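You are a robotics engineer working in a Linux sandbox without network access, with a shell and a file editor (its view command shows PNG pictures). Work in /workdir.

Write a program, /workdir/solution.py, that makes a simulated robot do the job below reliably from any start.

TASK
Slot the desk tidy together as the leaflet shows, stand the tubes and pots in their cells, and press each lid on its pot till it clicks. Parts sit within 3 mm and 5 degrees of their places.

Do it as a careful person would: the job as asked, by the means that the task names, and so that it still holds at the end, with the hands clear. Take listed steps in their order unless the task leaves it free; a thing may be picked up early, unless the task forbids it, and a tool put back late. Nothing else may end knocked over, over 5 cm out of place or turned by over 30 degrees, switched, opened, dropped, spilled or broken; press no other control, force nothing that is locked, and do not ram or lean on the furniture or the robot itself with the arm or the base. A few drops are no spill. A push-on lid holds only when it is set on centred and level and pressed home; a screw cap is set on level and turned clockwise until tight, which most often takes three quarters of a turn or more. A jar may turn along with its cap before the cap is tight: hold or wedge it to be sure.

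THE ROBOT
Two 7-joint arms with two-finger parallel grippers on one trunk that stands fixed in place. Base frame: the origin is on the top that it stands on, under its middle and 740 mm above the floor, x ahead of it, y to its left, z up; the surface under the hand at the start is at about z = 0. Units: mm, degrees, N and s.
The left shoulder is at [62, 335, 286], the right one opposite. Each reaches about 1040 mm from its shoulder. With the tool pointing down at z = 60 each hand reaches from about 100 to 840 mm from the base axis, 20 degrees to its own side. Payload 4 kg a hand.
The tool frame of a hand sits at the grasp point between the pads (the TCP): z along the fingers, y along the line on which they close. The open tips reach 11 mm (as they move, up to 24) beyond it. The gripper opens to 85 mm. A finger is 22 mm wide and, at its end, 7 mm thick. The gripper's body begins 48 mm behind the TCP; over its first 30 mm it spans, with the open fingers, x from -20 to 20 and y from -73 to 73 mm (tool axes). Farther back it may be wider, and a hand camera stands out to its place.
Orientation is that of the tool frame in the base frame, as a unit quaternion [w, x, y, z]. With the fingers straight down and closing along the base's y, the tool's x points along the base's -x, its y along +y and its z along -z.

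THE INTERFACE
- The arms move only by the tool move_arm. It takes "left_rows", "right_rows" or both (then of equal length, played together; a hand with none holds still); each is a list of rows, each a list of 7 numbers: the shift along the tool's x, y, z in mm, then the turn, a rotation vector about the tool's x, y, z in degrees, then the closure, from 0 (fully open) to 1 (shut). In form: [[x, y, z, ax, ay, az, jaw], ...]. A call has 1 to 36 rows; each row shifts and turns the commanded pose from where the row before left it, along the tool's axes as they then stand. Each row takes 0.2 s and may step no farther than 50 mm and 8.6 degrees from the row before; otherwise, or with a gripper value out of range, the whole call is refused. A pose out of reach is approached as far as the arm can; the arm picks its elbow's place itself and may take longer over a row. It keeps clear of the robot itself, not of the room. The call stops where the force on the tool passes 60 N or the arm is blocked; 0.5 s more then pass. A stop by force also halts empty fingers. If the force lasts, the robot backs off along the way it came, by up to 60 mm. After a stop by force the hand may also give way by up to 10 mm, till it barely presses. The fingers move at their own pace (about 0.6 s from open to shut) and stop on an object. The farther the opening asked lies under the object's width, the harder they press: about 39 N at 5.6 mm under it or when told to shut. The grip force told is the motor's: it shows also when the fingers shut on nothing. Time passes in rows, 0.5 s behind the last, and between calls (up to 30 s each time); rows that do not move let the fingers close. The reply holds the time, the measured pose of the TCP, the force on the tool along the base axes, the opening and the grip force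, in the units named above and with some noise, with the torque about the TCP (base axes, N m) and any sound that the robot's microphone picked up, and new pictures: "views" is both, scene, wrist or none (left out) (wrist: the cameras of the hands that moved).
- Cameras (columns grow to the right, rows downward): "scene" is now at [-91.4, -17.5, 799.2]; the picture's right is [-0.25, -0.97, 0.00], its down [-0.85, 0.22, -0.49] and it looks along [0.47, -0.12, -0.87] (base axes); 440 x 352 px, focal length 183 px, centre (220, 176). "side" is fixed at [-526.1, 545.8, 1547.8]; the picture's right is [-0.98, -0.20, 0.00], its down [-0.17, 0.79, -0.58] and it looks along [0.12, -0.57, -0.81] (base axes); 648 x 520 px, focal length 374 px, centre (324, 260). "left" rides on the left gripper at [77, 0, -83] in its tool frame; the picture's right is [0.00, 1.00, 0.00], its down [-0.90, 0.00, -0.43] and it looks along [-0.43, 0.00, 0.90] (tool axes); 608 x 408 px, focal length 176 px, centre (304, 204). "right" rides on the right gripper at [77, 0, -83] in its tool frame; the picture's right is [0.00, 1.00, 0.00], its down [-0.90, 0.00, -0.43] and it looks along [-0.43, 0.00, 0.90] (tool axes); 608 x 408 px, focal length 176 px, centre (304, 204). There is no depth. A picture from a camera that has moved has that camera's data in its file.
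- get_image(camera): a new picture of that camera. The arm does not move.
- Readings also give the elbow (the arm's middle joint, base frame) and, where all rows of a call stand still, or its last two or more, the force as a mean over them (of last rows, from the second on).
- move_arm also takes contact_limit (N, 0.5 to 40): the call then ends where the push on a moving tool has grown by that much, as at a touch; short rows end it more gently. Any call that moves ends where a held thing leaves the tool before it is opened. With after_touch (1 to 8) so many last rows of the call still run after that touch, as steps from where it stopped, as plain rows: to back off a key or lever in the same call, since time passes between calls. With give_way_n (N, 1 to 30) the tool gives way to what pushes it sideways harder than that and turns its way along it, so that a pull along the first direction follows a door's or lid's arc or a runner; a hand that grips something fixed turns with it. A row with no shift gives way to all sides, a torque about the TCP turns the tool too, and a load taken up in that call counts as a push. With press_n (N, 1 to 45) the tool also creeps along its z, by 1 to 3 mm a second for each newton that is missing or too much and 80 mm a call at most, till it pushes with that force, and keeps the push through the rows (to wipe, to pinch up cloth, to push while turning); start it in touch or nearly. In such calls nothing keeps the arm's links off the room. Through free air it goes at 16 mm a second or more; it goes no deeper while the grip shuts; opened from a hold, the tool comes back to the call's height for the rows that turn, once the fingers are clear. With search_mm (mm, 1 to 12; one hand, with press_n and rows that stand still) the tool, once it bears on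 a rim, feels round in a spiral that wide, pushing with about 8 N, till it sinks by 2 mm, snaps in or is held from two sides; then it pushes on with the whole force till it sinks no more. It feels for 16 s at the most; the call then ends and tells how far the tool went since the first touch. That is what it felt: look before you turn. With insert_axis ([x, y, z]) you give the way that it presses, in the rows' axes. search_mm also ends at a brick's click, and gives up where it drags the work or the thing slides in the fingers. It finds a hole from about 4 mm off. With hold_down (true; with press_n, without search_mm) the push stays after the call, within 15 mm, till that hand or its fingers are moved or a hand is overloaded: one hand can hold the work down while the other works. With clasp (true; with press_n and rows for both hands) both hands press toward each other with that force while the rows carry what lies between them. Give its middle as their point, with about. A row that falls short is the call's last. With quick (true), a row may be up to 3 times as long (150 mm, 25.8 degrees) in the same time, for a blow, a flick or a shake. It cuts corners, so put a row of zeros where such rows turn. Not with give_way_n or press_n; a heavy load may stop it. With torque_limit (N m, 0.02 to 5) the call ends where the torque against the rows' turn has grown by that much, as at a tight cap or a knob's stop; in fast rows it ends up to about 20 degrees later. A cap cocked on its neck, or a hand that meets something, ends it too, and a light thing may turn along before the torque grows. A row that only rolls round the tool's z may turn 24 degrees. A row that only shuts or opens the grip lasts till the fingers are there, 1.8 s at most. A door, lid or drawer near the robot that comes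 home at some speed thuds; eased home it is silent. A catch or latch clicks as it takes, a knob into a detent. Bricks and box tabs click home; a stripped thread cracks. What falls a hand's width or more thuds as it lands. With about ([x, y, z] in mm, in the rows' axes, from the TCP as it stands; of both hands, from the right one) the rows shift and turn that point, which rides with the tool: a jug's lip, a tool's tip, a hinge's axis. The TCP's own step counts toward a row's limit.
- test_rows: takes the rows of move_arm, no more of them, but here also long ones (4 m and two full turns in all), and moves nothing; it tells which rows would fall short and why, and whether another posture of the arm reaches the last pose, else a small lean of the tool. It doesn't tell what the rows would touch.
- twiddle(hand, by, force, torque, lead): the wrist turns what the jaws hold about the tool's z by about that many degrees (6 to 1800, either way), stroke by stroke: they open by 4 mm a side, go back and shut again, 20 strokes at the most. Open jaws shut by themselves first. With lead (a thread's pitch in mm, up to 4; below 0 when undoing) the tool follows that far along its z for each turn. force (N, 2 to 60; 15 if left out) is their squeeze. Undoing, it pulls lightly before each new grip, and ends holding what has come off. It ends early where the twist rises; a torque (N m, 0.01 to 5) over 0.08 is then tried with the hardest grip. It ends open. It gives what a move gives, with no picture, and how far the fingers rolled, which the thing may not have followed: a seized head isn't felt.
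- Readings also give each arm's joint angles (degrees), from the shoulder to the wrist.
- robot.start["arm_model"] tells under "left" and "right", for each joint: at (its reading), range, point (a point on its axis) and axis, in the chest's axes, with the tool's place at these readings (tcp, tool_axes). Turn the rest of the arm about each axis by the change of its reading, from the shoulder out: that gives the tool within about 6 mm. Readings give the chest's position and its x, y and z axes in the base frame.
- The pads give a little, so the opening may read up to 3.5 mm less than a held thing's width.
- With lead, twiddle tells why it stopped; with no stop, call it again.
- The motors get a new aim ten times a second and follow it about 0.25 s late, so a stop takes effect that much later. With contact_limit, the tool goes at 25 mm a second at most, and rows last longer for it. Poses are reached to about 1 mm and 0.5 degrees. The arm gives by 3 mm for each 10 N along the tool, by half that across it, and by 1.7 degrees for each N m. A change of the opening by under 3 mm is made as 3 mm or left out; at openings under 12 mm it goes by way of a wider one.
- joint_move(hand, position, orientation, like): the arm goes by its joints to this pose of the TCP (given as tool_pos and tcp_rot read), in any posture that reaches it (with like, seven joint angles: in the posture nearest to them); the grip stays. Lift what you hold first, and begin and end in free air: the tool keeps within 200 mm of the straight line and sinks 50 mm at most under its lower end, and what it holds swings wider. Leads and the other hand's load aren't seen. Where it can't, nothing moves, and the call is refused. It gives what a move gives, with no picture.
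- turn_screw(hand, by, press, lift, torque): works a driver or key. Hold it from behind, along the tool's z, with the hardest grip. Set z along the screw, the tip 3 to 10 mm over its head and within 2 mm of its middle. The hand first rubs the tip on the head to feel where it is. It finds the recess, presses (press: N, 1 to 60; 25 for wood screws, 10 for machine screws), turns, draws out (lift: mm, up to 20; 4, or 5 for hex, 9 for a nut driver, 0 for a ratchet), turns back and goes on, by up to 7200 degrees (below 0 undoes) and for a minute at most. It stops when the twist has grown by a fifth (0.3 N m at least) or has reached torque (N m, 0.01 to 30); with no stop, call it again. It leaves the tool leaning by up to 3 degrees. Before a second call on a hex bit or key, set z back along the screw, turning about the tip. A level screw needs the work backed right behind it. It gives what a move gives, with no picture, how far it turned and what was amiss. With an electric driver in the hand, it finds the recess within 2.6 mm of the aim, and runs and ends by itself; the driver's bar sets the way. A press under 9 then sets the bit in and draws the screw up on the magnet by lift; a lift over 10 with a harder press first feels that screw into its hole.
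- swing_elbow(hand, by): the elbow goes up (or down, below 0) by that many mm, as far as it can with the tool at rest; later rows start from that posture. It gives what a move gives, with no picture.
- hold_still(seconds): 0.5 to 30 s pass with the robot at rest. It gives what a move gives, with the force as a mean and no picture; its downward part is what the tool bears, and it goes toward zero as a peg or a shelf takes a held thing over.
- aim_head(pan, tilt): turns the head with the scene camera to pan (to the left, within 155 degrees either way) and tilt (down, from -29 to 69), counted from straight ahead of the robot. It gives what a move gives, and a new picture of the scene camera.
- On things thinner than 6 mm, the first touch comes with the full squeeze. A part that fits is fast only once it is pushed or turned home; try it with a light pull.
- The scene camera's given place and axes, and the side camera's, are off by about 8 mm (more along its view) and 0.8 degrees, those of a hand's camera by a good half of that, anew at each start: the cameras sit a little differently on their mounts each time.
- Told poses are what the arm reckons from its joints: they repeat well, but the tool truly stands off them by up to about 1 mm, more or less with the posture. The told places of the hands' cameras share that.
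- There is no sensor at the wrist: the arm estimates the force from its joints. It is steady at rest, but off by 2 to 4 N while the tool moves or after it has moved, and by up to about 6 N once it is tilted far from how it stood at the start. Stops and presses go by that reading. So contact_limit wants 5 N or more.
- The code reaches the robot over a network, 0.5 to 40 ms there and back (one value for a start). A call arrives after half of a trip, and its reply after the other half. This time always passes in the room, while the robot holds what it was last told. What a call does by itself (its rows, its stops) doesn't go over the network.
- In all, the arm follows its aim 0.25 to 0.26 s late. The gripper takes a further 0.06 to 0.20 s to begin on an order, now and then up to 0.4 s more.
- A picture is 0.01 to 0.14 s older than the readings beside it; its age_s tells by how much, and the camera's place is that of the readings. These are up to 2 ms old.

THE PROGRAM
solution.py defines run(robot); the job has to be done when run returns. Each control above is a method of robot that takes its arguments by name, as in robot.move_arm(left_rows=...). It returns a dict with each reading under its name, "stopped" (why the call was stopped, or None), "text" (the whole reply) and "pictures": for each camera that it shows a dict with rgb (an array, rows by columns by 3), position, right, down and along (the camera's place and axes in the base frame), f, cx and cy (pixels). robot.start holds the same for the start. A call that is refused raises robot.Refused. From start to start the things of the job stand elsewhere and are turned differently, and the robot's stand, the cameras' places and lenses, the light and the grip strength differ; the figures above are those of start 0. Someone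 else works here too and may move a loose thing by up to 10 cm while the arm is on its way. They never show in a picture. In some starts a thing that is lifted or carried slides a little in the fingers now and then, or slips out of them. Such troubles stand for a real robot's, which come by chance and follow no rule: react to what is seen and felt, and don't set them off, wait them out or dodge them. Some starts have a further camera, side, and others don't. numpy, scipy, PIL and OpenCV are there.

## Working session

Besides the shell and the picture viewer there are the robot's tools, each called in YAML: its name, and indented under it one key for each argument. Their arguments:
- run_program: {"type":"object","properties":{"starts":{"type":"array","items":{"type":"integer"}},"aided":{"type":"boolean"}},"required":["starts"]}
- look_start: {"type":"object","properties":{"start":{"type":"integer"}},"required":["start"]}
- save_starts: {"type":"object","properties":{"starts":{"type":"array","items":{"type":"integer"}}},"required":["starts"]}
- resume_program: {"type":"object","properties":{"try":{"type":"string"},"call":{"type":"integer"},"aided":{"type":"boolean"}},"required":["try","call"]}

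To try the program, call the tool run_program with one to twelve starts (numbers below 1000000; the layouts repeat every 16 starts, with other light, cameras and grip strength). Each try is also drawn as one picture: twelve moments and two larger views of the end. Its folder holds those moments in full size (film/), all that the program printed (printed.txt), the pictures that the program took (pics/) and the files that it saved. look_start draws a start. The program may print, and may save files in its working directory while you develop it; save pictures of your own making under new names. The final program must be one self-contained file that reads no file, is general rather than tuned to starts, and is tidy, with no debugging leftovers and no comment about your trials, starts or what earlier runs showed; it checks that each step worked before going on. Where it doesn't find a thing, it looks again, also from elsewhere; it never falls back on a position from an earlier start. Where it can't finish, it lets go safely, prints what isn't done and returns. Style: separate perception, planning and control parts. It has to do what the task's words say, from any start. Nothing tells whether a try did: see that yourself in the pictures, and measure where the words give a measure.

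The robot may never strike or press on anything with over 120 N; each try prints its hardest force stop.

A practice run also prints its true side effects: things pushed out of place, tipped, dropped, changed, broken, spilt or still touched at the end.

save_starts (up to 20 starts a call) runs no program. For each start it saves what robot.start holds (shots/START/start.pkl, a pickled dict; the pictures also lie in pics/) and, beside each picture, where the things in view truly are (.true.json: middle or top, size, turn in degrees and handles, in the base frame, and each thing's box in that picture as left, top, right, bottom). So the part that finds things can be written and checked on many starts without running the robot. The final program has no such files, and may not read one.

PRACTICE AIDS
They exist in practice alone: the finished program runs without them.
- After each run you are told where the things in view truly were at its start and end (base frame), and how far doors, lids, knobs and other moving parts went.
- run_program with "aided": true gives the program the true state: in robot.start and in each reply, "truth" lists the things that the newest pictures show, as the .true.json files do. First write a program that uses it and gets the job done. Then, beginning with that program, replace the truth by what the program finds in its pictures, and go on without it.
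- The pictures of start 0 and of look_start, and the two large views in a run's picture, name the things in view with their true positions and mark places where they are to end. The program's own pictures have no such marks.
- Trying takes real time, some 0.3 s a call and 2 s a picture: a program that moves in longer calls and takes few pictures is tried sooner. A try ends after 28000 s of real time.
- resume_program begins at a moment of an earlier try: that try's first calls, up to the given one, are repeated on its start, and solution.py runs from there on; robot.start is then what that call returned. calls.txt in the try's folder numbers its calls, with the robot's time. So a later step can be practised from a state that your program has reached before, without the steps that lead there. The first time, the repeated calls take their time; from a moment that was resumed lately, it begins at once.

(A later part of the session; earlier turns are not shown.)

run_program:
  starts: [72,75,40,51,65,50,68,34]
  aided: true

```text
start 72: the program ran to its end; ended at 321 s after 186 calls; force stops 0; side effects: none; picture: runs/024_start72/film.png
truly, at the start (base frame, mm): grooved base middle [202.0, 18.0, 8.0], turned 117.0 degrees; sloping panel middle [355.0, 263.0, 43.0], turned -90.0 degrees; sloping panel middle [355.0, 229.0, 43.0], turned -90.0 degrees; sloping panel middle [355.0, 195.0, 43.0], turned -90.0 degrees; sloping panel middle [355.0, 161.0, 43.0], turned -90.0 degrees; low slotted panel middle [436.0, 0.0, 23.0], turned -90.0 degrees; medium slotted panel middle [470.0, 0.0, 30.0], turned -90.0 degrees; tall slotted panel middle [504.0, 0.0, 37.0], turned -90.0 degrees; blue pen tube middle [513.0, -268.0, 56.0], turned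 -125.0 degrees; teal pen tube middle [496.0, -161.0, 50.0], turned 161.0 degrees; purple pen tube middle [376.0, -147.0, 44.0], turned -110.0 degrees; red little pot middle [375.0, 86.0, 31.0], turned -72.0 degrees; orange little pot middle [296.0, -193.0, 31.0], turned -15.0 degrees; yellow little pot middle [336.0, -293.0, 31.0], turned 27.0 degrees; red pot lid middle [175.0, 219.0, 13.0], turned -20.0 degrees; orange pot lid middle [420.0, 308.0, 13.0], turned -66.0 degrees
truly, at the end (base frame, mm): grooved base middle [201.0, 18.0, 8.0], turned 116.0 degrees; sloping panel middle [238.0, -58.0, 44.0], turned 116.0 degrees; sloping panel middle [213.0, -8.0, 44.0], turned 116.0 degrees; sloping panel middle [188.0, 42.0, 44.0], turned 116.0 degrees; sloping panel middle [165.0, 94.0, 44.0], turned 116.0 degrees; low slotted panel middle [436.0, 0.0, 23.0], turned -90.0 degrees; medium slotted panel middle [470.0, 0.0, 30.0], turned -90.0 degrees; tall slotted panel middle [504.0, 0.0, 37.0], turned -90.0 degrees; blue pen tube middle [513.0, -268.0, 56.0], turned -125.0 degrees; teal pen tube middle [496.0, -161.0, 50.0], turned 161.0 degrees; purple pen tube middle [376.0, -147.0, 44.0], turned -110.0 degrees; red little pot middle [375.0, 86.0, 31.0], turned -72.0 degrees; orange little pot middle [296.0, -193.0, 31.0], turned -15.0 degrees; yellow little pot middle [336.0, -293.0, 31.0], turned 27.0 degrees; red pot lid middle [175.0, 219.0, 13.0], turned -20.0 degrees; orange pot lid middle [420.0, 308.0, 13.0], turned -66.0 degrees
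time 320.9 views 50

start 75: the program ran to its end; ended at 296 s after 187 calls; force stops 0; side effects: none; picture: runs/024_start75/film.png
truly, at the start (base frame, mm): grooved base middle [310.0, -54.0, 8.0], turned -86.0 degrees; sloping panel middle [355.0, 213.0, 43.0], turned -90.0 degrees; sloping panel middle [355.0, 179.0, 43.0], turned -90.0 degrees; sloping panel middle [355.0, 145.0, 43.0], turned -90.0 degrees; sloping panel middle [355.0, 111.0, 43.0], turned -90.0 degrees; low slotted panel middle [436.0, -50.0, 23.0], turned -90.0 degrees; medium slotted panel middle [470.0, -50.0, 30.0], turned -90.0 degrees; tall slotted panel middle [504.0, -50.0, 37.0], turned -90.0 degrees; blue pen tube middle [574.0, -342.0, 56.0], turned -114.0 degrees; teal pen tube middle [470.0, -226.0, 50.0], turned -97.0 degrees; purple pen tube middle [375.0, -238.0, 44.0], turned -7.0 degrees; red little pot middle [168.0, -248.0, 31.0], turned 24.0 degrees; orange little pot middle [164.0, -167.0, 31.0], turned 118.0 degrees; yellow little pot middle [495.0, -314.0, 31.0], turned -78.0 degrees; red pot lid middle [124.0, 59.0, 13.0], turned -70.0 degrees; orange pot lid middle [478.0, 91.0, 13.0], turned -90.0 degrees
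truly, at the end (base frame, mm): grooved base middle [317.0, -56.0, 8.0], turned -86.0 degrees; sloping panel middle [311.0, 28.0, 44.0], turned -85.0 degrees; sloping panel middle [315.0, -28.0, 44.0], turned -85.0 degrees; sloping panel middle [320.0, -84.0, 44.0], turned -86.0 degrees; sloping panel middle [324.0, -140.0, 44.0], turned -86.0 degrees; low slotted panel middle [436.0, -50.0, 23.0], turned -90.0 degrees; medium slotted panel middle [470.0, -50.0, 30.0], turned -90.0 degrees; tall slotted panel middle [504.0, -50.0, 37.0], turned -90.0 degrees; blue pen tube middle [574.0, -342.0, 56.0], turned -114.0 degrees; teal pen tube middle [470.0, -226.0, 50.0], turned -97.0 degrees; purple pen tube middle [375.0, -238.0, 44.0], turned -7.0 degrees; red little pot middle [168.0, -248.0, 31.0], turned 24.0 degrees; orange little pot middle [164.0, -167.0, 31.0], turned 118.0 degrees; yellow little pot middle [495.0, -314.0, 31.0], turned -78.0 degrees; red pot lid middle [124.0, 59.0, 13.0], turned -70.0 degrees; orange pot lid middle [478.0, 91.0, 13.0], turned -90.0 degrees
time 295.9 views 52

start 40: the program ran to its end; ended at 316 s after 186 calls; force stops 0; side effects: none; picture: runs/024_start40/film.png
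truly, at the start (base frame, mm): grooved base middle [202.0, 18.0, 8.0], turned 117.0 degrees; sloping panel middle [355.0, 263.0, 43.0], turned -90.0 degrees; sloping panel middle [355.0, 229.0, 43.0], turned -90.0 degrees; sloping panel middle [355.0, 195.0, 43.0], turned -90.0 degrees; sloping panel middle [355.0, 161.0, 43.0], turned -90.0 degrees; low slotted panel middle [436.0, 0.0, 23.0], turned -90.0 degrees; medium slotted panel middle [470.0, 0.0, 30.0], turned -90.0 degrees; tall slotted panel middle [504.0, 0.0, 37.0], turned -90.0 degrees; blue pen tube middle [513.0, -268.0, 56.0], turned -125.0 degrees; teal pen tube middle [496.0, -161.0, 50.0], turned 161.0 degrees; purple pen tube middle [376.0, -147.0, 44.0], turned -110.0 degrees; red little pot middle [375.0, 86.0, 31.0], turned -72.0 degrees; orange little pot middle [296.0, -193.0, 31.0], turned -15.0 degrees; yellow little pot middle [336.0, -293.0, 31.0], turned 27.0 degrees; red pot lid middle [175.0, 219.0, 13.0], turned -20.0 degrees; orange pot lid middle [420.0, 308.0, 13.0], turned -66.0 degrees
truly, at the end (base frame, mm): grooved base middle [200.0, 16.0, 8.0], turned 116.0 degrees; sloping panel middle [237.0, -60.0, 44.0], turned 116.0 degrees; sloping panel middle [212.0, -9.0, 44.0], turned 116.0 degrees; sloping panel middle [187.0, 41.0, 44.0], turned 116.0 degrees; sloping panel middle [164.0, 92.0, 44.0], turned 116.0 degrees; low slotted panel middle [436.0, 0.0, 23.0], turned -90.0 degrees; medium slotted panel middle [470.0, 0.0, 30.0], turned -90.0 degrees; tall slotted panel middle [504.0, 0.0, 37.0], turned -90.0 degrees; blue pen tube middle [513.0, -268.0, 56.0], turned -125.0 degrees; teal pen tube middle [496.0, -161.0, 50.0], turned 161.0 degrees; purple pen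 tube middle [376.0, -147.0, 44.0], turned -110.0 degrees; red little pot middle [375.0, 86.0, 31.0], turned -72.0 degrees; orange little pot middle [296.0, -193.0, 31.0], turned -15.0 degrees; yellow little pot middle [336.0, -293.0, 31.0], turned 27.0 degrees; red pot lid middle [175.0, 219.0, 13.0], turned -20.0 degrees; orange pot lid middle [420.0, 308.0, 13.0], turned -66.0 degrees
time 315.6 views 50

start 51: the program ran to its end; ended at 289 s after 181 calls; force stops 0; side effects: none; picture: runs/024_start51/film.png
truly, at the start (base frame, mm): grooved base middle [228.0, -47.0, 8.0], turned 180.0 degrees; sloping panel middle [355.0, 263.0, 43.0], turned -90.0 degrees; sloping panel middle [355.0, 229.0, 43.0], turned -90.0 degrees; sloping panel middle [355.0, 195.0, 43.0], turned -90.0 degrees; sloping panel middle [355.0, 161.0, 43.0], turned -90.0 degrees; low slotted panel middle [436.0, 0.0, 23.0], turned -90.0 degrees; medium slotted panel middle [470.0, 0.0, 30.0], turned -90.0 degrees; tall slotted panel middle [504.0, 0.0, 37.0], turned -90.0 degrees; blue pen tube middle [437.0, -289.0, 56.0], turned 34.0 degrees; teal pen tube middle [333.0, -283.0, 50.0], turned 27.0 degrees; purple pen tube middle [567.0, -289.0, 44.0], turned 119.0 degrees; red little pot middle [197.0, -230.0, 31.0], turned 51.0 degrees; orange little pot middle [405.0, -182.0, 31.0], turned 105.0 degrees; yellow little pot middle [314.0, -198.0, 31.0], turned -47.0 degrees; red pot lid middle [370.0, 84.0, 13.0], turned -100.0 degrees; orange pot lid middle [261.0, 91.0, 13.0], turned 109.0 degrees
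truly, at the end (base frame, mm): grooved base middle [227.0, -53.0, 8.0], turned 180.0 degrees; sloping panel middle [311.0, -53.0, 44.0], turned -180.0 degrees; sloping panel middle [255.0, -54.0, 44.0], turned -180.0 degrees; sloping panel middle [199.0, -54.0, 44.0], turned 180.0 degrees; sloping panel middle [143.0, -53.0, 44.0], turned 180.0 degrees; low slotted panel middle [436.0, 0.0, 23.0], turned -90.0 degrees; medium slotted panel middle [470.0, 0.0, 30.0], turned -90.0 degrees; tall slotted panel middle [504.0, 0.0, 37.0], turned -90.0 degrees; blue pen tube middle [437.0, -289.0, 56.0], turned 34.0 degrees; teal pen tube middle [333.0, -283.0, 50.0], turned 27.0 degrees; purple pen tube middle [567.0, -289.0, 44.0], turned 119.0 degrees; red little pot middle [197.0, -230.0, 31.0], turned 51.0 degrees; orange little pot middle [405.0, -182.0, 31.0], turned 105.0 degrees; yellow little pot middle [314.0, -198.0, 31.0], turned -47.0 degrees; red pot lid middle [370.0, 84.0, 13.0], turned -100.0 degrees; orange pot lid middle [261.0, 91.0, 13.0], turned 109.0 degrees
time 289.5 views 50

start 65: the program ran to its end; ended at 284 s after 176 calls; force stops 0; side effects: none; picture: runs/024_start65/film.png
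truly, at the start (base frame, mm): grooved base middle [311.0, -45.0, 8.0], turned -86.0 degrees; sloping panel middle [355.0, 213.0, 43.0], turned -90.0 degrees; sloping panel middle [355.0, 179.0, 43.0], turned -90.0 degrees; sloping panel middle [355.0, 145.0, 43.0], turned -90.0 degrees; sloping panel middle [355.0, 111.0, 43.0], turned -90.0 degrees; low slotted panel middle [436.0, -50.0, 23.0], turned -90.0 degrees; medium slotted panel middle [470.0, -50.0, 30.0], turned -90.0 degrees; tall slotted panel middle [504.0, -50.0, 37.0], turned -90.0 degrees; blue pen tube middle [344.0, -364.0, 56.0], turned -23.0 degrees; teal pen tube middle [159.0, -227.0, 50.0], turned -55.0 degrees; purple pen tube middle [463.0, -228.0, 44.0], turned -122.0 degrees; red little pot middle [250.0, -208.0, 31.0], turned -99.0 degrees; orange little pot middle [178.0, 7.0, 31.0], turned -134.0 degrees; yellow little pot middle [592.0, -321.0, 31.0], turned -123.0 degrees; red pot lid middle [135.0, -91.0, 13.0], turned 119.0 degrees; orange pot lid middle [576.0, 233.0, 13.0], turned 123.0 degrees
truly, at the end (base frame, mm): grooved base middle [319.0, -43.0, 8.0], turned -86.0 degrees; sloping panel middle [314.0, 41.0, 44.0], turned -86.0 degrees; sloping panel middle [318.0, -15.0, 44.0], turned -86.0 degrees; sloping panel middle [321.0, -71.0, 44.0], turned -86.0 degrees; sloping panel middle [325.0, -127.0, 44.0], turned -86.0 degrees; low slotted panel middle [436.0, -50.0, 23.0], turned -90.0 degrees; medium slotted panel middle [470.0, -50.0, 30.0], turned -90.0 degrees; tall slotted panel middle [504.0, -50.0, 37.0], turned -90.0 degrees; blue pen tube middle [344.0, -364.0, 56.0], turned -23.0 degrees; teal pen tube middle [159.0, -227.0, 50.0], turned -55.0 degrees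; purple pen tube middle [463.0, -228.0, 44.0], turned -122.0 degrees; red little pot middle [250.0, -208.0, 31.0], turned -99.0 degrees; orange little pot middle [178.0, 7.0, 31.0], turned -134.0 degrees; yellow little pot middle [592.0, -321.0, 31.0], turned -123.0 degrees; red pot lid middle [135.0, -91.0, 13.0], turned 119.0 degrees; orange pot lid middle [576.0, 233.0, 13.0], turned 123.0 degrees
time 284.0 views 50

start 50: the program ran to its end; ended at 326 s after 194 calls; force stops 0; side effects: none; picture: runs/024_start50/film.png
truly, at the start (base frame, mm): grooved base middle [276.0, -60.0, 8.0], turned 6.0 degrees; sloping panel middle [355.0, 263.0, 43.0], turned -90.0 degrees; sloping panel middle [355.0, 229.0, 43.0], turned -90.0 degrees; sloping panel middle [355.0, 195.0, 43.0], turned -90.0 degrees; sloping panel middle [355.0, 161.0, 43.0], turned -90.0 degrees; low slotted panel middle [436.0, 0.0, 23.0], turned -90.0 degrees; medium slotted panel middle [470.0, 0.0, 30.0], turned -90.0 degrees; tall slotted panel middle [504.0, 0.0, 37.0], turned -90.0 degrees; blue pen tube middle [491.0, -310.0, 56.0], turned -43.0 degrees; teal pen tube middle [460.0, -198.0, 50.0], turned -17.0 degrees; purple pen tube middle [365.0, -253.0, 44.0], turned 57.0 degrees; red little pot middle [122.0, -17.0, 31.0], turned 92.0 degrees; orange little pot middle [361.0, -326.0, 31.0], turned 89.0 degrees; yellow little pot middle [247.0, -200.0, 31.0], turned -170.0 degrees; red pot lid middle [86.0, 116.0, 13.0], turned 68.0 degrees; orange pot lid middle [495.0, 259.0, 13.0], turned 102.0 degrees
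truly, at the end (base frame, mm): grooved base middle [274.0, -52.0, 8.0], turned 6.0 degrees; sloping panel middle [190.0, -61.0, 44.0], turned 7.0 degrees; sloping panel middle [246.0, -54.0, 44.0], turned 7.0 degrees; sloping panel middle [301.0, -48.0, 44.0], turned 6.0 degrees; sloping panel middle [357.0, -42.0, 44.0], turned 6.0 degrees; low slotted panel middle [436.0, 0.0, 23.0], turned -90.0 degrees; medium slotted panel middle [470.0, 0.0, 30.0], turned -90.0 degrees; tall slotted panel middle [504.0, 0.0, 37.0], turned -90.0 degrees; blue pen tube middle [491.0, -310.0, 56.0], turned -43.0 degrees; teal pen tube middle [460.0, -198.0, 50.0], turned -17.0 degrees; purple pen tube middle [365.0, -253.0, 44.0], turned 57.0 degrees; red little pot middle [122.0, -17.0, 31.0], turned 92.0 degrees; orange little pot middle [361.0, -326.0, 31.0], turned 89.0 degrees; yellow little pot middle [247.0, -200.0, 31.0], turned -170.0 degrees; red pot lid middle [86.0, 116.0, 13.0], turned 68.0 degrees; orange pot lid middle [495.0, 259.0, 13.0], turned 102.0 degrees
time 325.7 views 50

start 68: the program ran to its end; ended at 323 s after 189 calls; force stops 0; side effects: none; picture: runs/024_start68/film.png
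truly, at the start (base frame, mm): grooved base middle [170.0, -32.0, 8.0], turned 75.0 degrees; sloping panel middle [355.0, 263.0, 43.0], turned -90.0 degrees; sloping panel middle [355.0, 229.0, 43.0], turned -90.0 degrees; sloping panel middle [355.0, 195.0, 43.0], turned -90.0 degrees; sloping panel middle [355.0, 161.0, 43.0], turned -90.0 degrees; low slotted panel middle [436.0, 0.0, 23.0], turned -90.0 degrees; medium slotted panel middle [470.0, 0.0, 30.0], turned -90.0 degrees; tall slotted panel middle [504.0, 0.0, 37.0], turned -90.0 degrees; blue pen tube middle [572.0, -292.0, 56.0], turned 44.0 degrees; teal pen tube middle [426.0, -278.0, 50.0], turned -140.0 degrees; purple pen tube middle [469.0, -201.0, 44.0], turned 31.0 degrees; red little pot middle [362.0, -192.0, 31.0], turned -88.0 degrees; orange little pot middle [166.0, -218.0, 31.0], turned -76.0 degrees; yellow little pot middle [336.0, -301.0, 31.0], turned 115.0 degrees; red pot lid middle [159.0, 185.0, 13.0], turned -42.0 degrees; orange pot lid middle [328.0, 83.0, 13.0], turned -105.0 degrees
truly, at the end (base frame, mm): grooved base middle [169.0, -32.0, 8.0], turned 74.0 degrees; sloping panel middle [147.0, -113.0, 44.0], turned 74.0 degrees; sloping panel middle [161.0, -58.0, 44.0], turned 75.0 degrees; sloping panel middle [176.0, -5.0, 44.0], turned 75.0 degrees; sloping panel middle [191.0, 50.0, 44.0], turned 74.0 degrees; low slotted panel middle [436.0, 0.0, 23.0], turned -90.0 degrees; medium slotted panel middle [470.0, 0.0, 30.0], turned -90.0 degrees; tall slotted panel middle [504.0, 0.0, 37.0], turned -90.0 degrees; blue pen tube middle [572.0, -292.0, 56.0], turned 44.0 degrees; teal pen tube middle [426.0, -278.0, 50.0], turned -140.0 degrees; purple pen tube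 middle [469.0, -201.0, 44.0], turned 31.0 degrees; red little pot middle [362.0, -192.0, 31.0], turned -88.0 degrees; orange little pot middle [166.0, -218.0, 31.0], turned -76.0 degrees; yellow little pot middle [336.0, -301.0, 31.0], turned 115.0 degrees; red pot lid middle [159.0, 185.0, 13.0], turned -42.0 degrees; orange pot lid middle [328.0, 83.0, 13.0], turned -105.0 degrees
time 322.7 views 50

start 34: the program ran to its end; ended at 325 s after 195 calls; force stops 0; side effects: none; picture: runs/024_start34/film.png
truly, at the start (base frame, mm): grooved base middle [276.0, -60.0, 8.0], turned 6.0 degrees; sloping panel middle [355.0, 263.0, 43.0], turned -90.0 degrees; sloping panel middle [355.0, 229.0, 43.0], turned -90.0 degrees; sloping panel middle [355.0, 195.0, 43.0], turned -90.0 degrees; sloping panel middle [355.0, 161.0, 43.0], turned -90.0 degrees; low slotted panel middle [436.0, 0.0, 23.0], turned -90.0 degrees; medium slotted panel middle [470.0, 0.0, 30.0], turned -90.0 degrees; tall slotted panel middle [504.0, 0.0, 37.0], turned -90.0 degrees; blue pen tube middle [491.0, -310.0, 56.0], turned -43.0 degrees; teal pen tube middle [460.0, -199.0, 50.0], turned -17.0 degrees; purple pen tube middle [365.0, -253.0, 44.0], turned 57.0 degrees; red little pot middle [122.0, -17.0, 31.0], turned 92.0 degrees; orange little pot middle [361.0, -326.0, 31.0], turned 89.0 degrees; yellow little pot middle [247.0, -200.0, 31.0], turned -170.0 degrees; red pot lid middle [86.0, 116.0, 13.0], turned 68.0 degrees; orange pot lid middle [495.0, 259.0, 13.0], turned 102.0 degrees
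truly, at the end (base frame, mm): grooved base middle [277.0, -58.0, 8.0], turned 6.0 degrees; sloping panel middle [193.0, -66.0, 44.0], turned 6.0 degrees; sloping panel middle [250.0, -62.0, 44.0], turned 6.0 degrees; sloping panel middle [305.0, -54.0, 44.0], turned 6.0 degrees; sloping panel middle [361.0, -50.0, 44.0], turned 6.0 degrees; low slotted panel middle [436.0, 0.0, 23.0], turned -90.0 degrees; medium slotted panel middle [470.0, 0.0, 30.0], turned -90.0 degrees; tall slotted panel middle [504.0, 0.0, 37.0], turned -90.0 degrees; blue pen tube middle [491.0, -310.0, 56.0], turned -43.0 degrees; teal pen tube middle [460.0, -199.0, 50.0], turned -17.0 degrees; purple pen tube middle [365.0, -253.0, 44.0], turned 57.0 degrees; red little pot middle [122.0, -17.0, 31.0], turned 92.0 degrees; orange little pot middle [361.0, -326.0, 31.0], turned 89.0 degrees; yellow little pot middle [247.0, -200.0, 31.0], turned -170.0 degrees; red pot lid middle [86.0, 116.0, 13.0], turned 68.0 degrees; orange pot lid middle [495.0, 259.0, 13.0], turned 102.0 degrees
time 324.8 views 50
```

```bash
cd /workdir; for s in 72 75 40 51 65 50 68 34; do echo == $s; dev/lg.sh 024_start$s | grep -E 'calibrated|rack|retry|DROP|missed|!' | cut -c1-130; dev/lg.sh 024_start$s | grep seated | sed -E 's/.*seated (\[[^]]*\] [0-9.]+).*/\1/' | tr '\n' ' '; echo; done
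```

```text
== 72
46 v7 calibrated [0.8 -2.1 -0.1] [0 0.4 -0.3] s0.93 n2344 fl0 [203.2 18.1 0] berr[0.5 1.1] -0.6
95 v15 calibrated [-0.1 4.2 -0.8] [0 0.6 0.4] s0.89 n2232 fl0 [202.9 18.2 0] berr[0.2 0.9] -0.5
107 v18 rack [355.4 211.8 0] -90.0 s0.96 n469 fl187 other s0.69 n344 fl64
120 v21 rack [470.1 0.3 0] -0.0 s0.85 n456 fl216 other s0.57 n307 fl64
150 v25 track s0.93 n334 fl0 moved [0 0.1] berr[0.2 0.8] -0.4 held err[-0.4 0.6 0.5] tilt4
152 v26 track s0.90 n257 fl0 moved [-0.4 0.2] berr[0.6 0.6] -0.4 held err[0.5 1 -0.2] tilt4
170 v28 track s0.78 n304 fl14 moved [-0.2 1] berr[0 1.1] -0.0 
193 v32 track s0.92 n280 fl14 moved [0.1 0.3] berr[-0.1 0.9] 0.1 held err[0.7 1 -0.3] tilt4
197 v33 track s0.85 n165 fl9 moved [-0.3 0.2] berr[0.2 0.6] 0.1 held err[0.4 0.6 0.4] tilt4
215 v35 track s0.78 n249 fl29 moved [-0.2 0.5] berr[0.5 1.3] 0.1 
238 v39 track s0.94 n238 fl29 moved [0.2 0.8] berr[0.3 0.5] 0.1 held err[-0.2 -0.4 0.1] tilt4
241 v40 track s0.74 n126 fl20 moved [-0.3 -0.1] berr[0.6 0.6] 0.5 held err[-0.4 0.2 0] tilt4
258 v42 track s0.73 n186 fl36 moved [-0.3 0.1] berr[0.6 0.4] 0.0 
289 v46 track s0.71 n158 fl41 moved [0.3 0.2] berr[0.3 0.2] 0.2 held err[0.2 -1.3 -0.5] tilt4
292 v47 track s0.87 n146 fl37 moved [0.6 0.3] berr[-0.3 -0.1] -0.1 held err[-0.4 -0.2 0] tilt4
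314 v49 track s0.73 n153 fl53 moved [0.3 -2.3] berr[0.4 1.2] -0.3 
[-0.2 2.4 -0.2] 0.1 [0.2 1.6 0] 0.2 [-0.4 1.8 -0.2] 0.1 [0.5 -2.1 0.1] 0.3 
== 75
41 v7 calibrated [3.1 0.8 9.6] [0 0 -0.2] s0.98 n2480 fl0 [308.8 -53.5 0] berr[0.6 1.1] 0.2
92 v15 calibrated [0.6 3.9 6.6] [0.5 0.5 -0.1] s0.98 n2483 fl0 [308.4 -53.3 0] berr[0.8 1.6] 0.2
108 v18 rack [353.7 161.6 0] -90.0 s0.87 n439 fl145 other s0.65 n337 fl39
122 v21 rack [468.6 -49.6 0] -0.0 s0.87 n466 fl199 other s0.77 n412 fl113
150 v25 track s0.98 n334 fl0 moved [-0.1 0.3] berr[0.9 1.3] 0.3 held err[0 0.7 -0.4] tilt4
153 v26 track s0.94 n277 fl0 moved [-0.7 0.3] berr[1.6 1] 0.3 held err[0.9 0.5 0.4] tilt4
167 v28 track s0.91 n311 fl5 moved [-0.7 0.4] berr[1.6 0.9] -0.3 
185 v32 track s0.88 n263 fl11 moved [1.2 0.5] berr[0.5 0.4] -0.3 held err[0.2 0.8 -0.3] tilt4
187 v33 track s0.93 n193 fl0 moved [-0.8 0.6] berr[1.3 -0.2] -0.4 held err[0.5 1 -0.1] tilt4
205 v35 track s0.93 n286 fl21 moved [-0.4 1.3] berr[1 1.1] -0.1 
223 v39 track s0.93 n239 fl20 moved [0.7 0.6] berr[0.3 0.5] -0.2 held err[0.8 1.4 0.2] tilt4
226 v40 track s0.84 n141 fl1 moved [-0.5 0.3] berr[0.8 0.2] -0.3 held err[0.4 0.7 1.1] tilt4
240 v42 track s0.94 n258 fl43 moved [0.6 1] berr[-0.1 1.6] -0.4 
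261 v46 track s0.90 n190 fl32 moved [0.9 0.6] berr[-1 0.9] -0.6 held err[0.6 1 -0.1] tilt4
263 v47 track s0.80 n98 fl23 moved [0 0.1] berr[-1 0.8] -0.5 held err[0.2 1.1 0.1] tilt4
267 v47 retry [317.3 -139.7 65.3] F[0 -1.8 -0.3] op4.0 TOUCH
271 v48 track s0.83 n172 fl35 moved [0 0.2] berr[-1 0.7] -0.5 SLIP[0 -0.5 -0.2 1.3 0 0] held err[0.4 1.2 0.6] tilt3
274 v49 track s0.81 n104 fl25 moved [0 0] berr[-1.1 0.7] -0.5 SLIP[0 -0.5 -0.2 1.3 0 0] held err[0.2 1.2 0.5] tilt4
288 v51 track s0.88 n197 fl47 moved [1 2.1] berr[0.2 1.6] -0.5 
[0.4 2 0.5] 0.2 [0.4 2.4 0.1] 0.0 [0.7 2 -0.6] 0.4 [0.5 4.2 -0.1] 0.0 
== 40
46 v7 calibrated [1.3 5.8 -7.2] [-0.3 -0.5 0] s0.82 n2050 fl0 [202.3 18.1 0] berr[0.1 0.3] -0.6
94 v15 calibrated [-0.9 -1.3 -4.7] [-0.1 -0.1 -0] s0.89 n2239 fl0 [201.9 17.8 0] berr[0.1 -0.2] -0.6
106 v18 rack [354.8 211.5 0] -89.9 s0.95 n470 fl179 other s0.68 n338 fl50
119 v21 rack [469.4 -0.1 0] 0.1 s0.85 n457 fl216 other s0.64 n347 fl92
145 v25 track s0.80 n291 fl0 moved [-0.1 -0.2] berr[0.2 0.1] -0.5 held err[-0.1 -0.2 0.4] tilt4
147 v26 track s0.85 n262 fl0 moved [0 0.1] berr[0.2 0.1] -0.5 held err[0 0.5 0.5] tilt4
168 v28 track s0.73 n285 fl15 moved [-0.2 1.4] berr[-0.1 0.1] -0.1 
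194 v32 track s0.92 n285 fl16 moved [-0.2 0.3] berr[0.1 -0.2] -0.3 held err[-0.2 0.4 0] tilt4
197 v33 track s0.82 n169 fl8 moved [0.2 -0.6] berr[-0.1 0.4] -0.1 held err[0 1.3 0.3] tilt4
214 v35 track s0.66 n220 fl31 moved [-0.4 2] berr[0.5 0] 0.0 
236 v39 track s0.73 n193 fl31 moved [-0.1 -0.4] berr[0.6 0.4] 0.2 held err[0.2 1.3 -0.2] tilt4
239 v40 track s0.79 n136 fl23 moved [0.2 0.8] berr[0.3 -0.3] 0.5 held err[0.4 1 0] tilt4
259 v42 track s0.63 n167 fl42 moved [-0.3 1.5] berr[0.4 0.3] -0.2 
287 v46 track s0.63 n140 fl39 moved [0.8 0.4] berr[-0.3 -0.1] 0.6 held err[0 -0.9 0.1] tilt4
290 v47 track s0.86 n135 fl36 moved [-0.2 0.7] berr[-0.1 -0.8] -0.1 held err[-0.5 -1.3 -0.1] tilt4
309 v49 track s0.70 n143 fl47 moved [-0.1 -2.6] berr[-0.2 0.3] -0.1 
[-0.4 2.4 -0.6] 0.2 [-0.2 2.2 0.2] 0.3 [-0.1 1.8 0.1] 0.0 [0.1 -2.5 -0.4] 0.3 
== 51
39 v7 calibrated [0.7 4.1 0.8] [-0.2 0.1 0.2] s0.96 n2454 fl0 [227.7 -46.7 0] berr[-0.3 0.3] 0.2
90 v15 calibrated [-0.6 5.3 -1.8] [-0.2 -0.2 0] s0.99 n2461 fl0 [228.1 -46.3 0] berr[0.1 0.7] 0.3
104 v18 rack [354.1 212.3 0] -89.9 s0.95 n470 fl183 other s0.68 n343 fl61
117 v21 rack [469.4 1 0] 0.1 s0.88 n479 fl216 other s0.51 n312 fl132
144 v25 track s0.87 n318 fl0 moved [0.1 -0.1] berr[0 0.8] 0.3 SLIP[0 0.8 -4.7 -2.8 0 0] held err[0.3 0.8 0.2] tilt7
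146 v26 track s0.90 n257 fl0 moved [0.1 0.3] berr[-0.1 0.4] 0.3 SLIP[0 0.8 -4.7 -2.8 0 0] held err[-0.5 0.8 -0.1] tilt4
167 v28 track s0.88 n338 fl16 moved [-0.2 0.6] berr[0.2 1.2] -0.4 
184 v32 track s0.93 n285 fl15 moved [0.3 0.3] berr[0 0.9] -0.4 held err[0.7 1.4 0.4] tilt4
187 v33 track s0.87 n174 fl10 moved [-0.3 0] berr[0.2 0.9] -0.4 held err[0.1 1.1 0.3] tilt4
204 v35 track s0.93 n305 fl29 moved [0.6 1.5] berr[-0.6 0.4] -0.0 
223 v39 track s0.97 n253 fl30 moved [-0.3 0] berr[-0.3 0.4] -0.0 SLIP[0 0.8 -5 -3 0 0] held err[0.8 2 0.3] tilt7
227 v40 track s0.86 n139 fl23 moved [0 -0.1] berr[-0.3 0.5] 0.1 SLIP[0 0.8 -5 -3 0 0] held err[0.2 1.5 0.1] tilt4
244 v42 track s0.93 n257 fl46 moved [0.7 2.1] berr[0 1.3] -0.5 
263 v46 track s0.94 n189 fl43 moved [0 0.5] berr[0 0.8] -0.5 held err[0.2 0.7 -0.2] tilt4
265 v47 track s0.85 n105 fl35 moved [0.1 0.1] berr[0 0.7] -0.6 held err[0.7 1.8 -0] tilt4
283 v49 track s0.84 n189 fl62 moved [0.3 0.8] berr[-0.2 1] 0.1 
[-0.4 1.2 -0] 0.3 [0 1.7 -0.2] 0.2 [0 2.5 -0.4] 0.1 [-0.2 1.5 -0.3] 0.2 
== 65
41 v7 calibrated [1.7 1.5 0.9] [0.3 -0.1 0.3] s0.95 n2413 fl0 [311.3 -44.7 0] berr[0.3 -0.3] 0.4
93 v15 calibrated [5.5 -1.9 3.4] [0.3 0.1 -0.3] s0.97 n2454 fl0 [310.9 -45 0] berr[0 0.1] 0.2
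109 v18 rack [354.6 161.6 0] -89.9 s0.91 n471 fl169 other s0.66 n346 fl43
122 v21 rack [469.3 -50.2 0] 0.1 s0.77 n413 fl171 other s0.59 n320 fl79
149 v25 track s0.97 n366 fl0 moved [-0.1 0.8] berr[0.2 -0.7] 0.3 held err[-0.3 1.2 0.6] tilt4
153 v26 track s0.97 n293 fl0 moved [0 -0.8] berr[0.2 0.1] 0.3 held err[-0.3 0.5 -0.1] tilt4
171 v28 track s0.91 n326 fl12 moved [-0.2 0.9] berr[-0.5 0.4] 0.1 
186 v32 track s0.95 n304 fl12 moved [-0.4 1] berr[-0.1 -0.6] 0.0 held err[-0.2 0.8 0] tilt4
189 v33 track s0.92 n208 fl7 moved [0.2 -1.5] berr[-0.3 0.9] -0.0 held err[-0.5 0.8 -0.5] tilt4
206 v35 track s0.96 n314 fl29 moved [-0.4 1.6] berr[0.4 -0.2] 0.1 
221 v39 track s0.97 n260 fl27 moved [0 0.4] berr[0.3 -0.7] 0.3 held err[0.1 1.1 -0.2] tilt4
223 v40 track s0.89 n161 fl18 moved [0.1 -0.5] berr[0.3 -0.2] -0.1 held err[-0.3 0.7 0.5] tilt4
238 v42 track s0.96 n267 fl45 moved [-0.2 1.6] berr[-0.2 0.8] -0.4 
256 v46 track s0.90 n207 fl36 moved [0.5 0.2] berr[-0.7 0.5] -0.4 held err[-0.1 0.7 0.2] tilt4
258 v47 track s0.77 n108 fl21 moved [-0.1 -0.4] berr[-0.6 0.9] -0.8 held err[0.3 0.5 0.3] tilt4
276 v49 track s0.89 n194 fl51 moved [-0.7 1.1] berr[0.1 0.3] 0.0 
[-0.2 2.1 -0.1] 0.3 [-0.1 2 0.2] 0.2 [0.2 2.3 0.1] 0.0 [-0.7 2 0.2] 0.3 
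== 50
43 v7 calibrated [3.4 3.2 -3.4] [0.2 -0.3 -0.1] s0.92 n2335 fl0 [275.4 -59.8 0] berr[0.6 -0.2] 0.2
94 v15 calibrated [-2.8 3.7 -7.9] [0 0 0.3] s0.90 n2254 fl0 [275.3 -59.9 0] berr[0.7 -0.2] 0.4
108 v18 rack [354 211.3 0] -90.1 s0.95 n481 fl183 other s0.67 n345 fl54
121 v21 rack [468.6 -0.2 0] -0.2 s0.94 n509 fl215 other s0.68 n369 fl131
152 v25 track s0.90 n338 fl0 moved [-0.1 0.2] berr[0.8 -0.4] 0.2 held err[0.2 0.8 0] tilt4
155 v26 track s0.94 n273 fl0 moved [0.4 -0.8] berr[0.4 0.3] 0.3 held err[0.4 0.9 -0.5] tilt4
174 v28 track s0.83 n298 fl15 moved [-1.1 1.5] berr[1.1 0.2] -0.1 
200 v32 track s0.77 n227 fl8 moved [-0.5 0.9] berr[1.6 -0.8] -0.2 held err[-0.1 -0.4 1.1] tilt4
203 v33 track s0.76 n175 fl0 moved [0 -0.9] berr[1.5 -0] -0.5 held err[0.9 -0.1 0.7] tilt4
225 v35 track s0.86 n236 fl21 moved [-0.1 0.8] berr[0.9 0.3] -0.1 
244 v39 track s0.94 n237 fl30 moved [0.4 0] berr[0.5 0.2] 0.0 held err[-0.1 1.7 0.1] tilt4
247 v40 track s0.93 n164 fl23 moved [0.3 -0.6] berr[0.2 0.8] 0.0 held err[0.4 1.6 0.3] tilt4
266 v42 track s0.91 n248 fl47 moved [-0.8 2.8] berr[0.5 -0.5] -0.5 
292 v46 track s0.71 n128 fl42 moved [0.4 0.2] berr[0.1 -0.7] -0.7 held err[0.6 -0.4 0.6] tilt4
294 v47 track s0.85 n127 fl40 moved [0.2 0.1] berr[0 -1.7] -0.5 held err[-0.1 -0.4 -0.1] tilt4
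316 v49 track s0.87 n195 fl59 moved [0.3 0.3] berr[1.1 -0.1] -0.3 
[-0.8 1.9 0.2] 0.3 [0.4 1.6 -0.5] 0.2 [-0.6 2.3 -0.1] 0.2 [0.5 2.2 -0.1] 0.1 
== 68
39 v7 calibrated [-3 -0.2 -0.2] [0.6 -0.1 -0] s0.86 n2172 fl0 [170.5 -32.4 0] berr[0.3 0.6] 0.4
90 v15 calibrated [-1.9 -1.5 -0.7] [-0.4 -0.2 -0.1] s0.86 n2177 fl0 [170.4 -33 0] berr[0.8 0.6] 0.5
104 v18 rack [355.7 211.1 0] -90.0 s0.92 n454 fl169 other s0.64 n315 fl47
118 v21 rack [469.9 -0.8 0] -0.1 s0.92 n497 fl205 other s0.75 n406 fl105
147 v25 track s0.79 n285 fl0 moved [0.1 -0.2] berr[0.8 0.8] 0.5 held err[0.7 -1.1 -0.3] tilt4
150 v26 track s0.90 n279 fl0 moved [-0.6 0.8] berr[1.3 -0] 0.5 held err[0.4 -0.7 -0.3] tilt4
171 v28 track s0.75 n287 fl15 moved [-0.1 0] berr[0.8 0.8] -0.4 
199 v32 track s0.84 n260 fl14 moved [0.3 0.2] berr[0.6 0.6] -0.3 SLIP[0 1.9 -2.5 -1.5 0 0] held err[0.4 -1.7 -1] tilt6
201 v33 track s0.76 n169 fl3 moved [-0.5 1.1] berr[1.1 -0.5] -0.4 SLIP[0 0.6 -3.5 -2.5 0 0] held err[0.1 -0.6 -0.1] tilt5
221 v35 track s0.69 n222 fl26 moved [-0.1 0.1] berr[0.7 0.5] -0.3 
248 v39 track s0.74 n187 fl24 moved [0.1 -0.1] berr[0.6 0.6] -0.4 held err[0.4 -0.3 -0.1] tilt4
251 v40 track s0.78 n144 fl5 moved [-0.5 0.7] berr[1.1 -0.2] -0.3 held err[1 -0.2 0.2] tilt4
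269 v42 track s0.67 n173 fl28 moved [0 -0.1] berr[0.3 1.6] -0.5 
295 v46 track s0.77 n152 fl44 moved [0.8 0.4] berr[-0.5 1.2] -0.3 SLIP[0 1.1 -3.2 -1.7 0 0] held err[0.7 -1.2 -0.2] tilt6
298 v47 track s0.60 n83 fl31 moved [0.1 0.5] berr[-0.6 0.5] -0.4 SLIP[0 0.6 -3.5 -2.2 0 0] held err[0.3 -0.9 -0.2] tilt4
316 v49 track s0.78 n154 fl43 moved [-0.2 -0.2] berr[-0.3 1.3] -0.5 
[0.2 1.9 -0.1] 0.3 [0.1 2.7 0.5] 0.4 [0 1.8 0] 0.2 [-0.3 2.4 0] 0.1 
== 34
43 v7 calibrated [0.4 -0.5 -2.3] [0.4 -0.2 0.2] s0.92 n2339 fl0 [276.5 -60 0] berr[-0.5 0.1] 0.0
93 v15 calibrated [3.3 -4.6 3.1] [0.3 0 -0.2] s0.92 n2340 fl0 [276.6 -60.2 0] berr[-0.6 0.3] 0.4
109 v18 rack [355.2 211.7 0] -90.1 s0.93 n465 fl178 other s0.68 n346 fl65
122 v21 rack [469.7 -0.1 0] -0.0 s0.84 n450 fl215 other s0.57 n310 fl70
154 v25 track s0.93 n326 fl0 moved [-0.1 1.1] berr[-0.5 -0.9] -0.0 SLIP[0 0.2 0 0.3 0 0] held err[0.3 -0.3 -0.1] tilt4
156 v26 track s0.93 n289 fl0 moved [-0.1 0] berr[-0.4 -0.9] 0.1 held err[-0.3 -0.5 -0.4] tilt4
175 v28 track s0.80 n289 fl13 moved [-0.1 -0.2] berr[-0.3 0.3] 0.4 
200 v32 track s0.87 n283 fl11 moved [0.2 0.6] berr[-0.4 -0.3] 0.3 held err[-0.2 -0.4 0.3] tilt4
203 v33 track s0.91 n232 fl1 moved [-0.4 -0.5] berr[-0.1 0.2] 0.3 held err[-0.3 0.3 0.5] tilt4
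224 v35 track s0.83 n231 fl12 moved [0.1 -0.9] berr[-0.7 -0.4] 0.0 
245 v39 track s0.91 n229 fl26 moved [0.3 0.1] berr[-1 -0.5] -0.2 held err[0.2 -0.5 0.1] tilt4
248 v40 track s0.90 n156 fl16 moved [-0.3 -0.2] berr[-0.7 -0.4] 0.2 held err[-0.1 -0.2 -0] tilt4
267 v42 track s0.88 n242 fl40 moved [0.3 1.3] berr[-0.1 0] -0.5 
291 v46 track s0.63 n142 fl35 moved [0.7 -0.4] berr[-0.8 0.4] -0.4 SLIP[0 -0.5 0.3 -1.3 0 0] held err[0 0.4 0.3] tilt4
294 v47 track s0.90 n152 fl33 moved [-0.3 -1.1] berr[-0.5 0.2] -0.2 held err[-0.1 0.2 1] tilt5
315 v49 track s0.86 n192 fl51 moved [0.2 -1.3] berr[-0.9 0.4] -0.2 
[-0.1 1.5 -0.2] 0.3 [0 -1.8 0] 0.3 [0 2.2 0.2] 0.2 [-0.4 -1.9 -0.6] 0.2 
```

```bash
cd /workdir; ls runs/024_start34; python3 - <<'EOF'
import sys; sys.path.insert(0,'/workdir/dev')
from ed import *
sub('/workdir/dev/rec.py','''    try: _run(robot)
''','''    try:
        _run(robot)
        _S['truth']=robot.get_image(camera='scene').get('truth') or []; b=_tr('grooved base')
        if b:
            B=level(*b['centre'][:2],0,b['yaw']); out=[]
            for p in PARTS:
                want=p.home.apply(_mid(p)); t=_tr(_NAME[p],B.apply(want))
                out.append('-' if not t else f"{np.linalg.norm(B.local(t['centre'])-want):.1f}"+(f"/{t['tilt']}deg" if t['tilt']>1 else ''))
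            print('off:',*out)
''')
EOF
dev/build.sh dev/rec.py; rm -rf /tmp/src_025; cp -r dev/src /tmp/src_025
```

```text
calls.txt
film
film.png
log.txt
pics
printed.txt
solution.py
views.pkl
2676 solution.py
```

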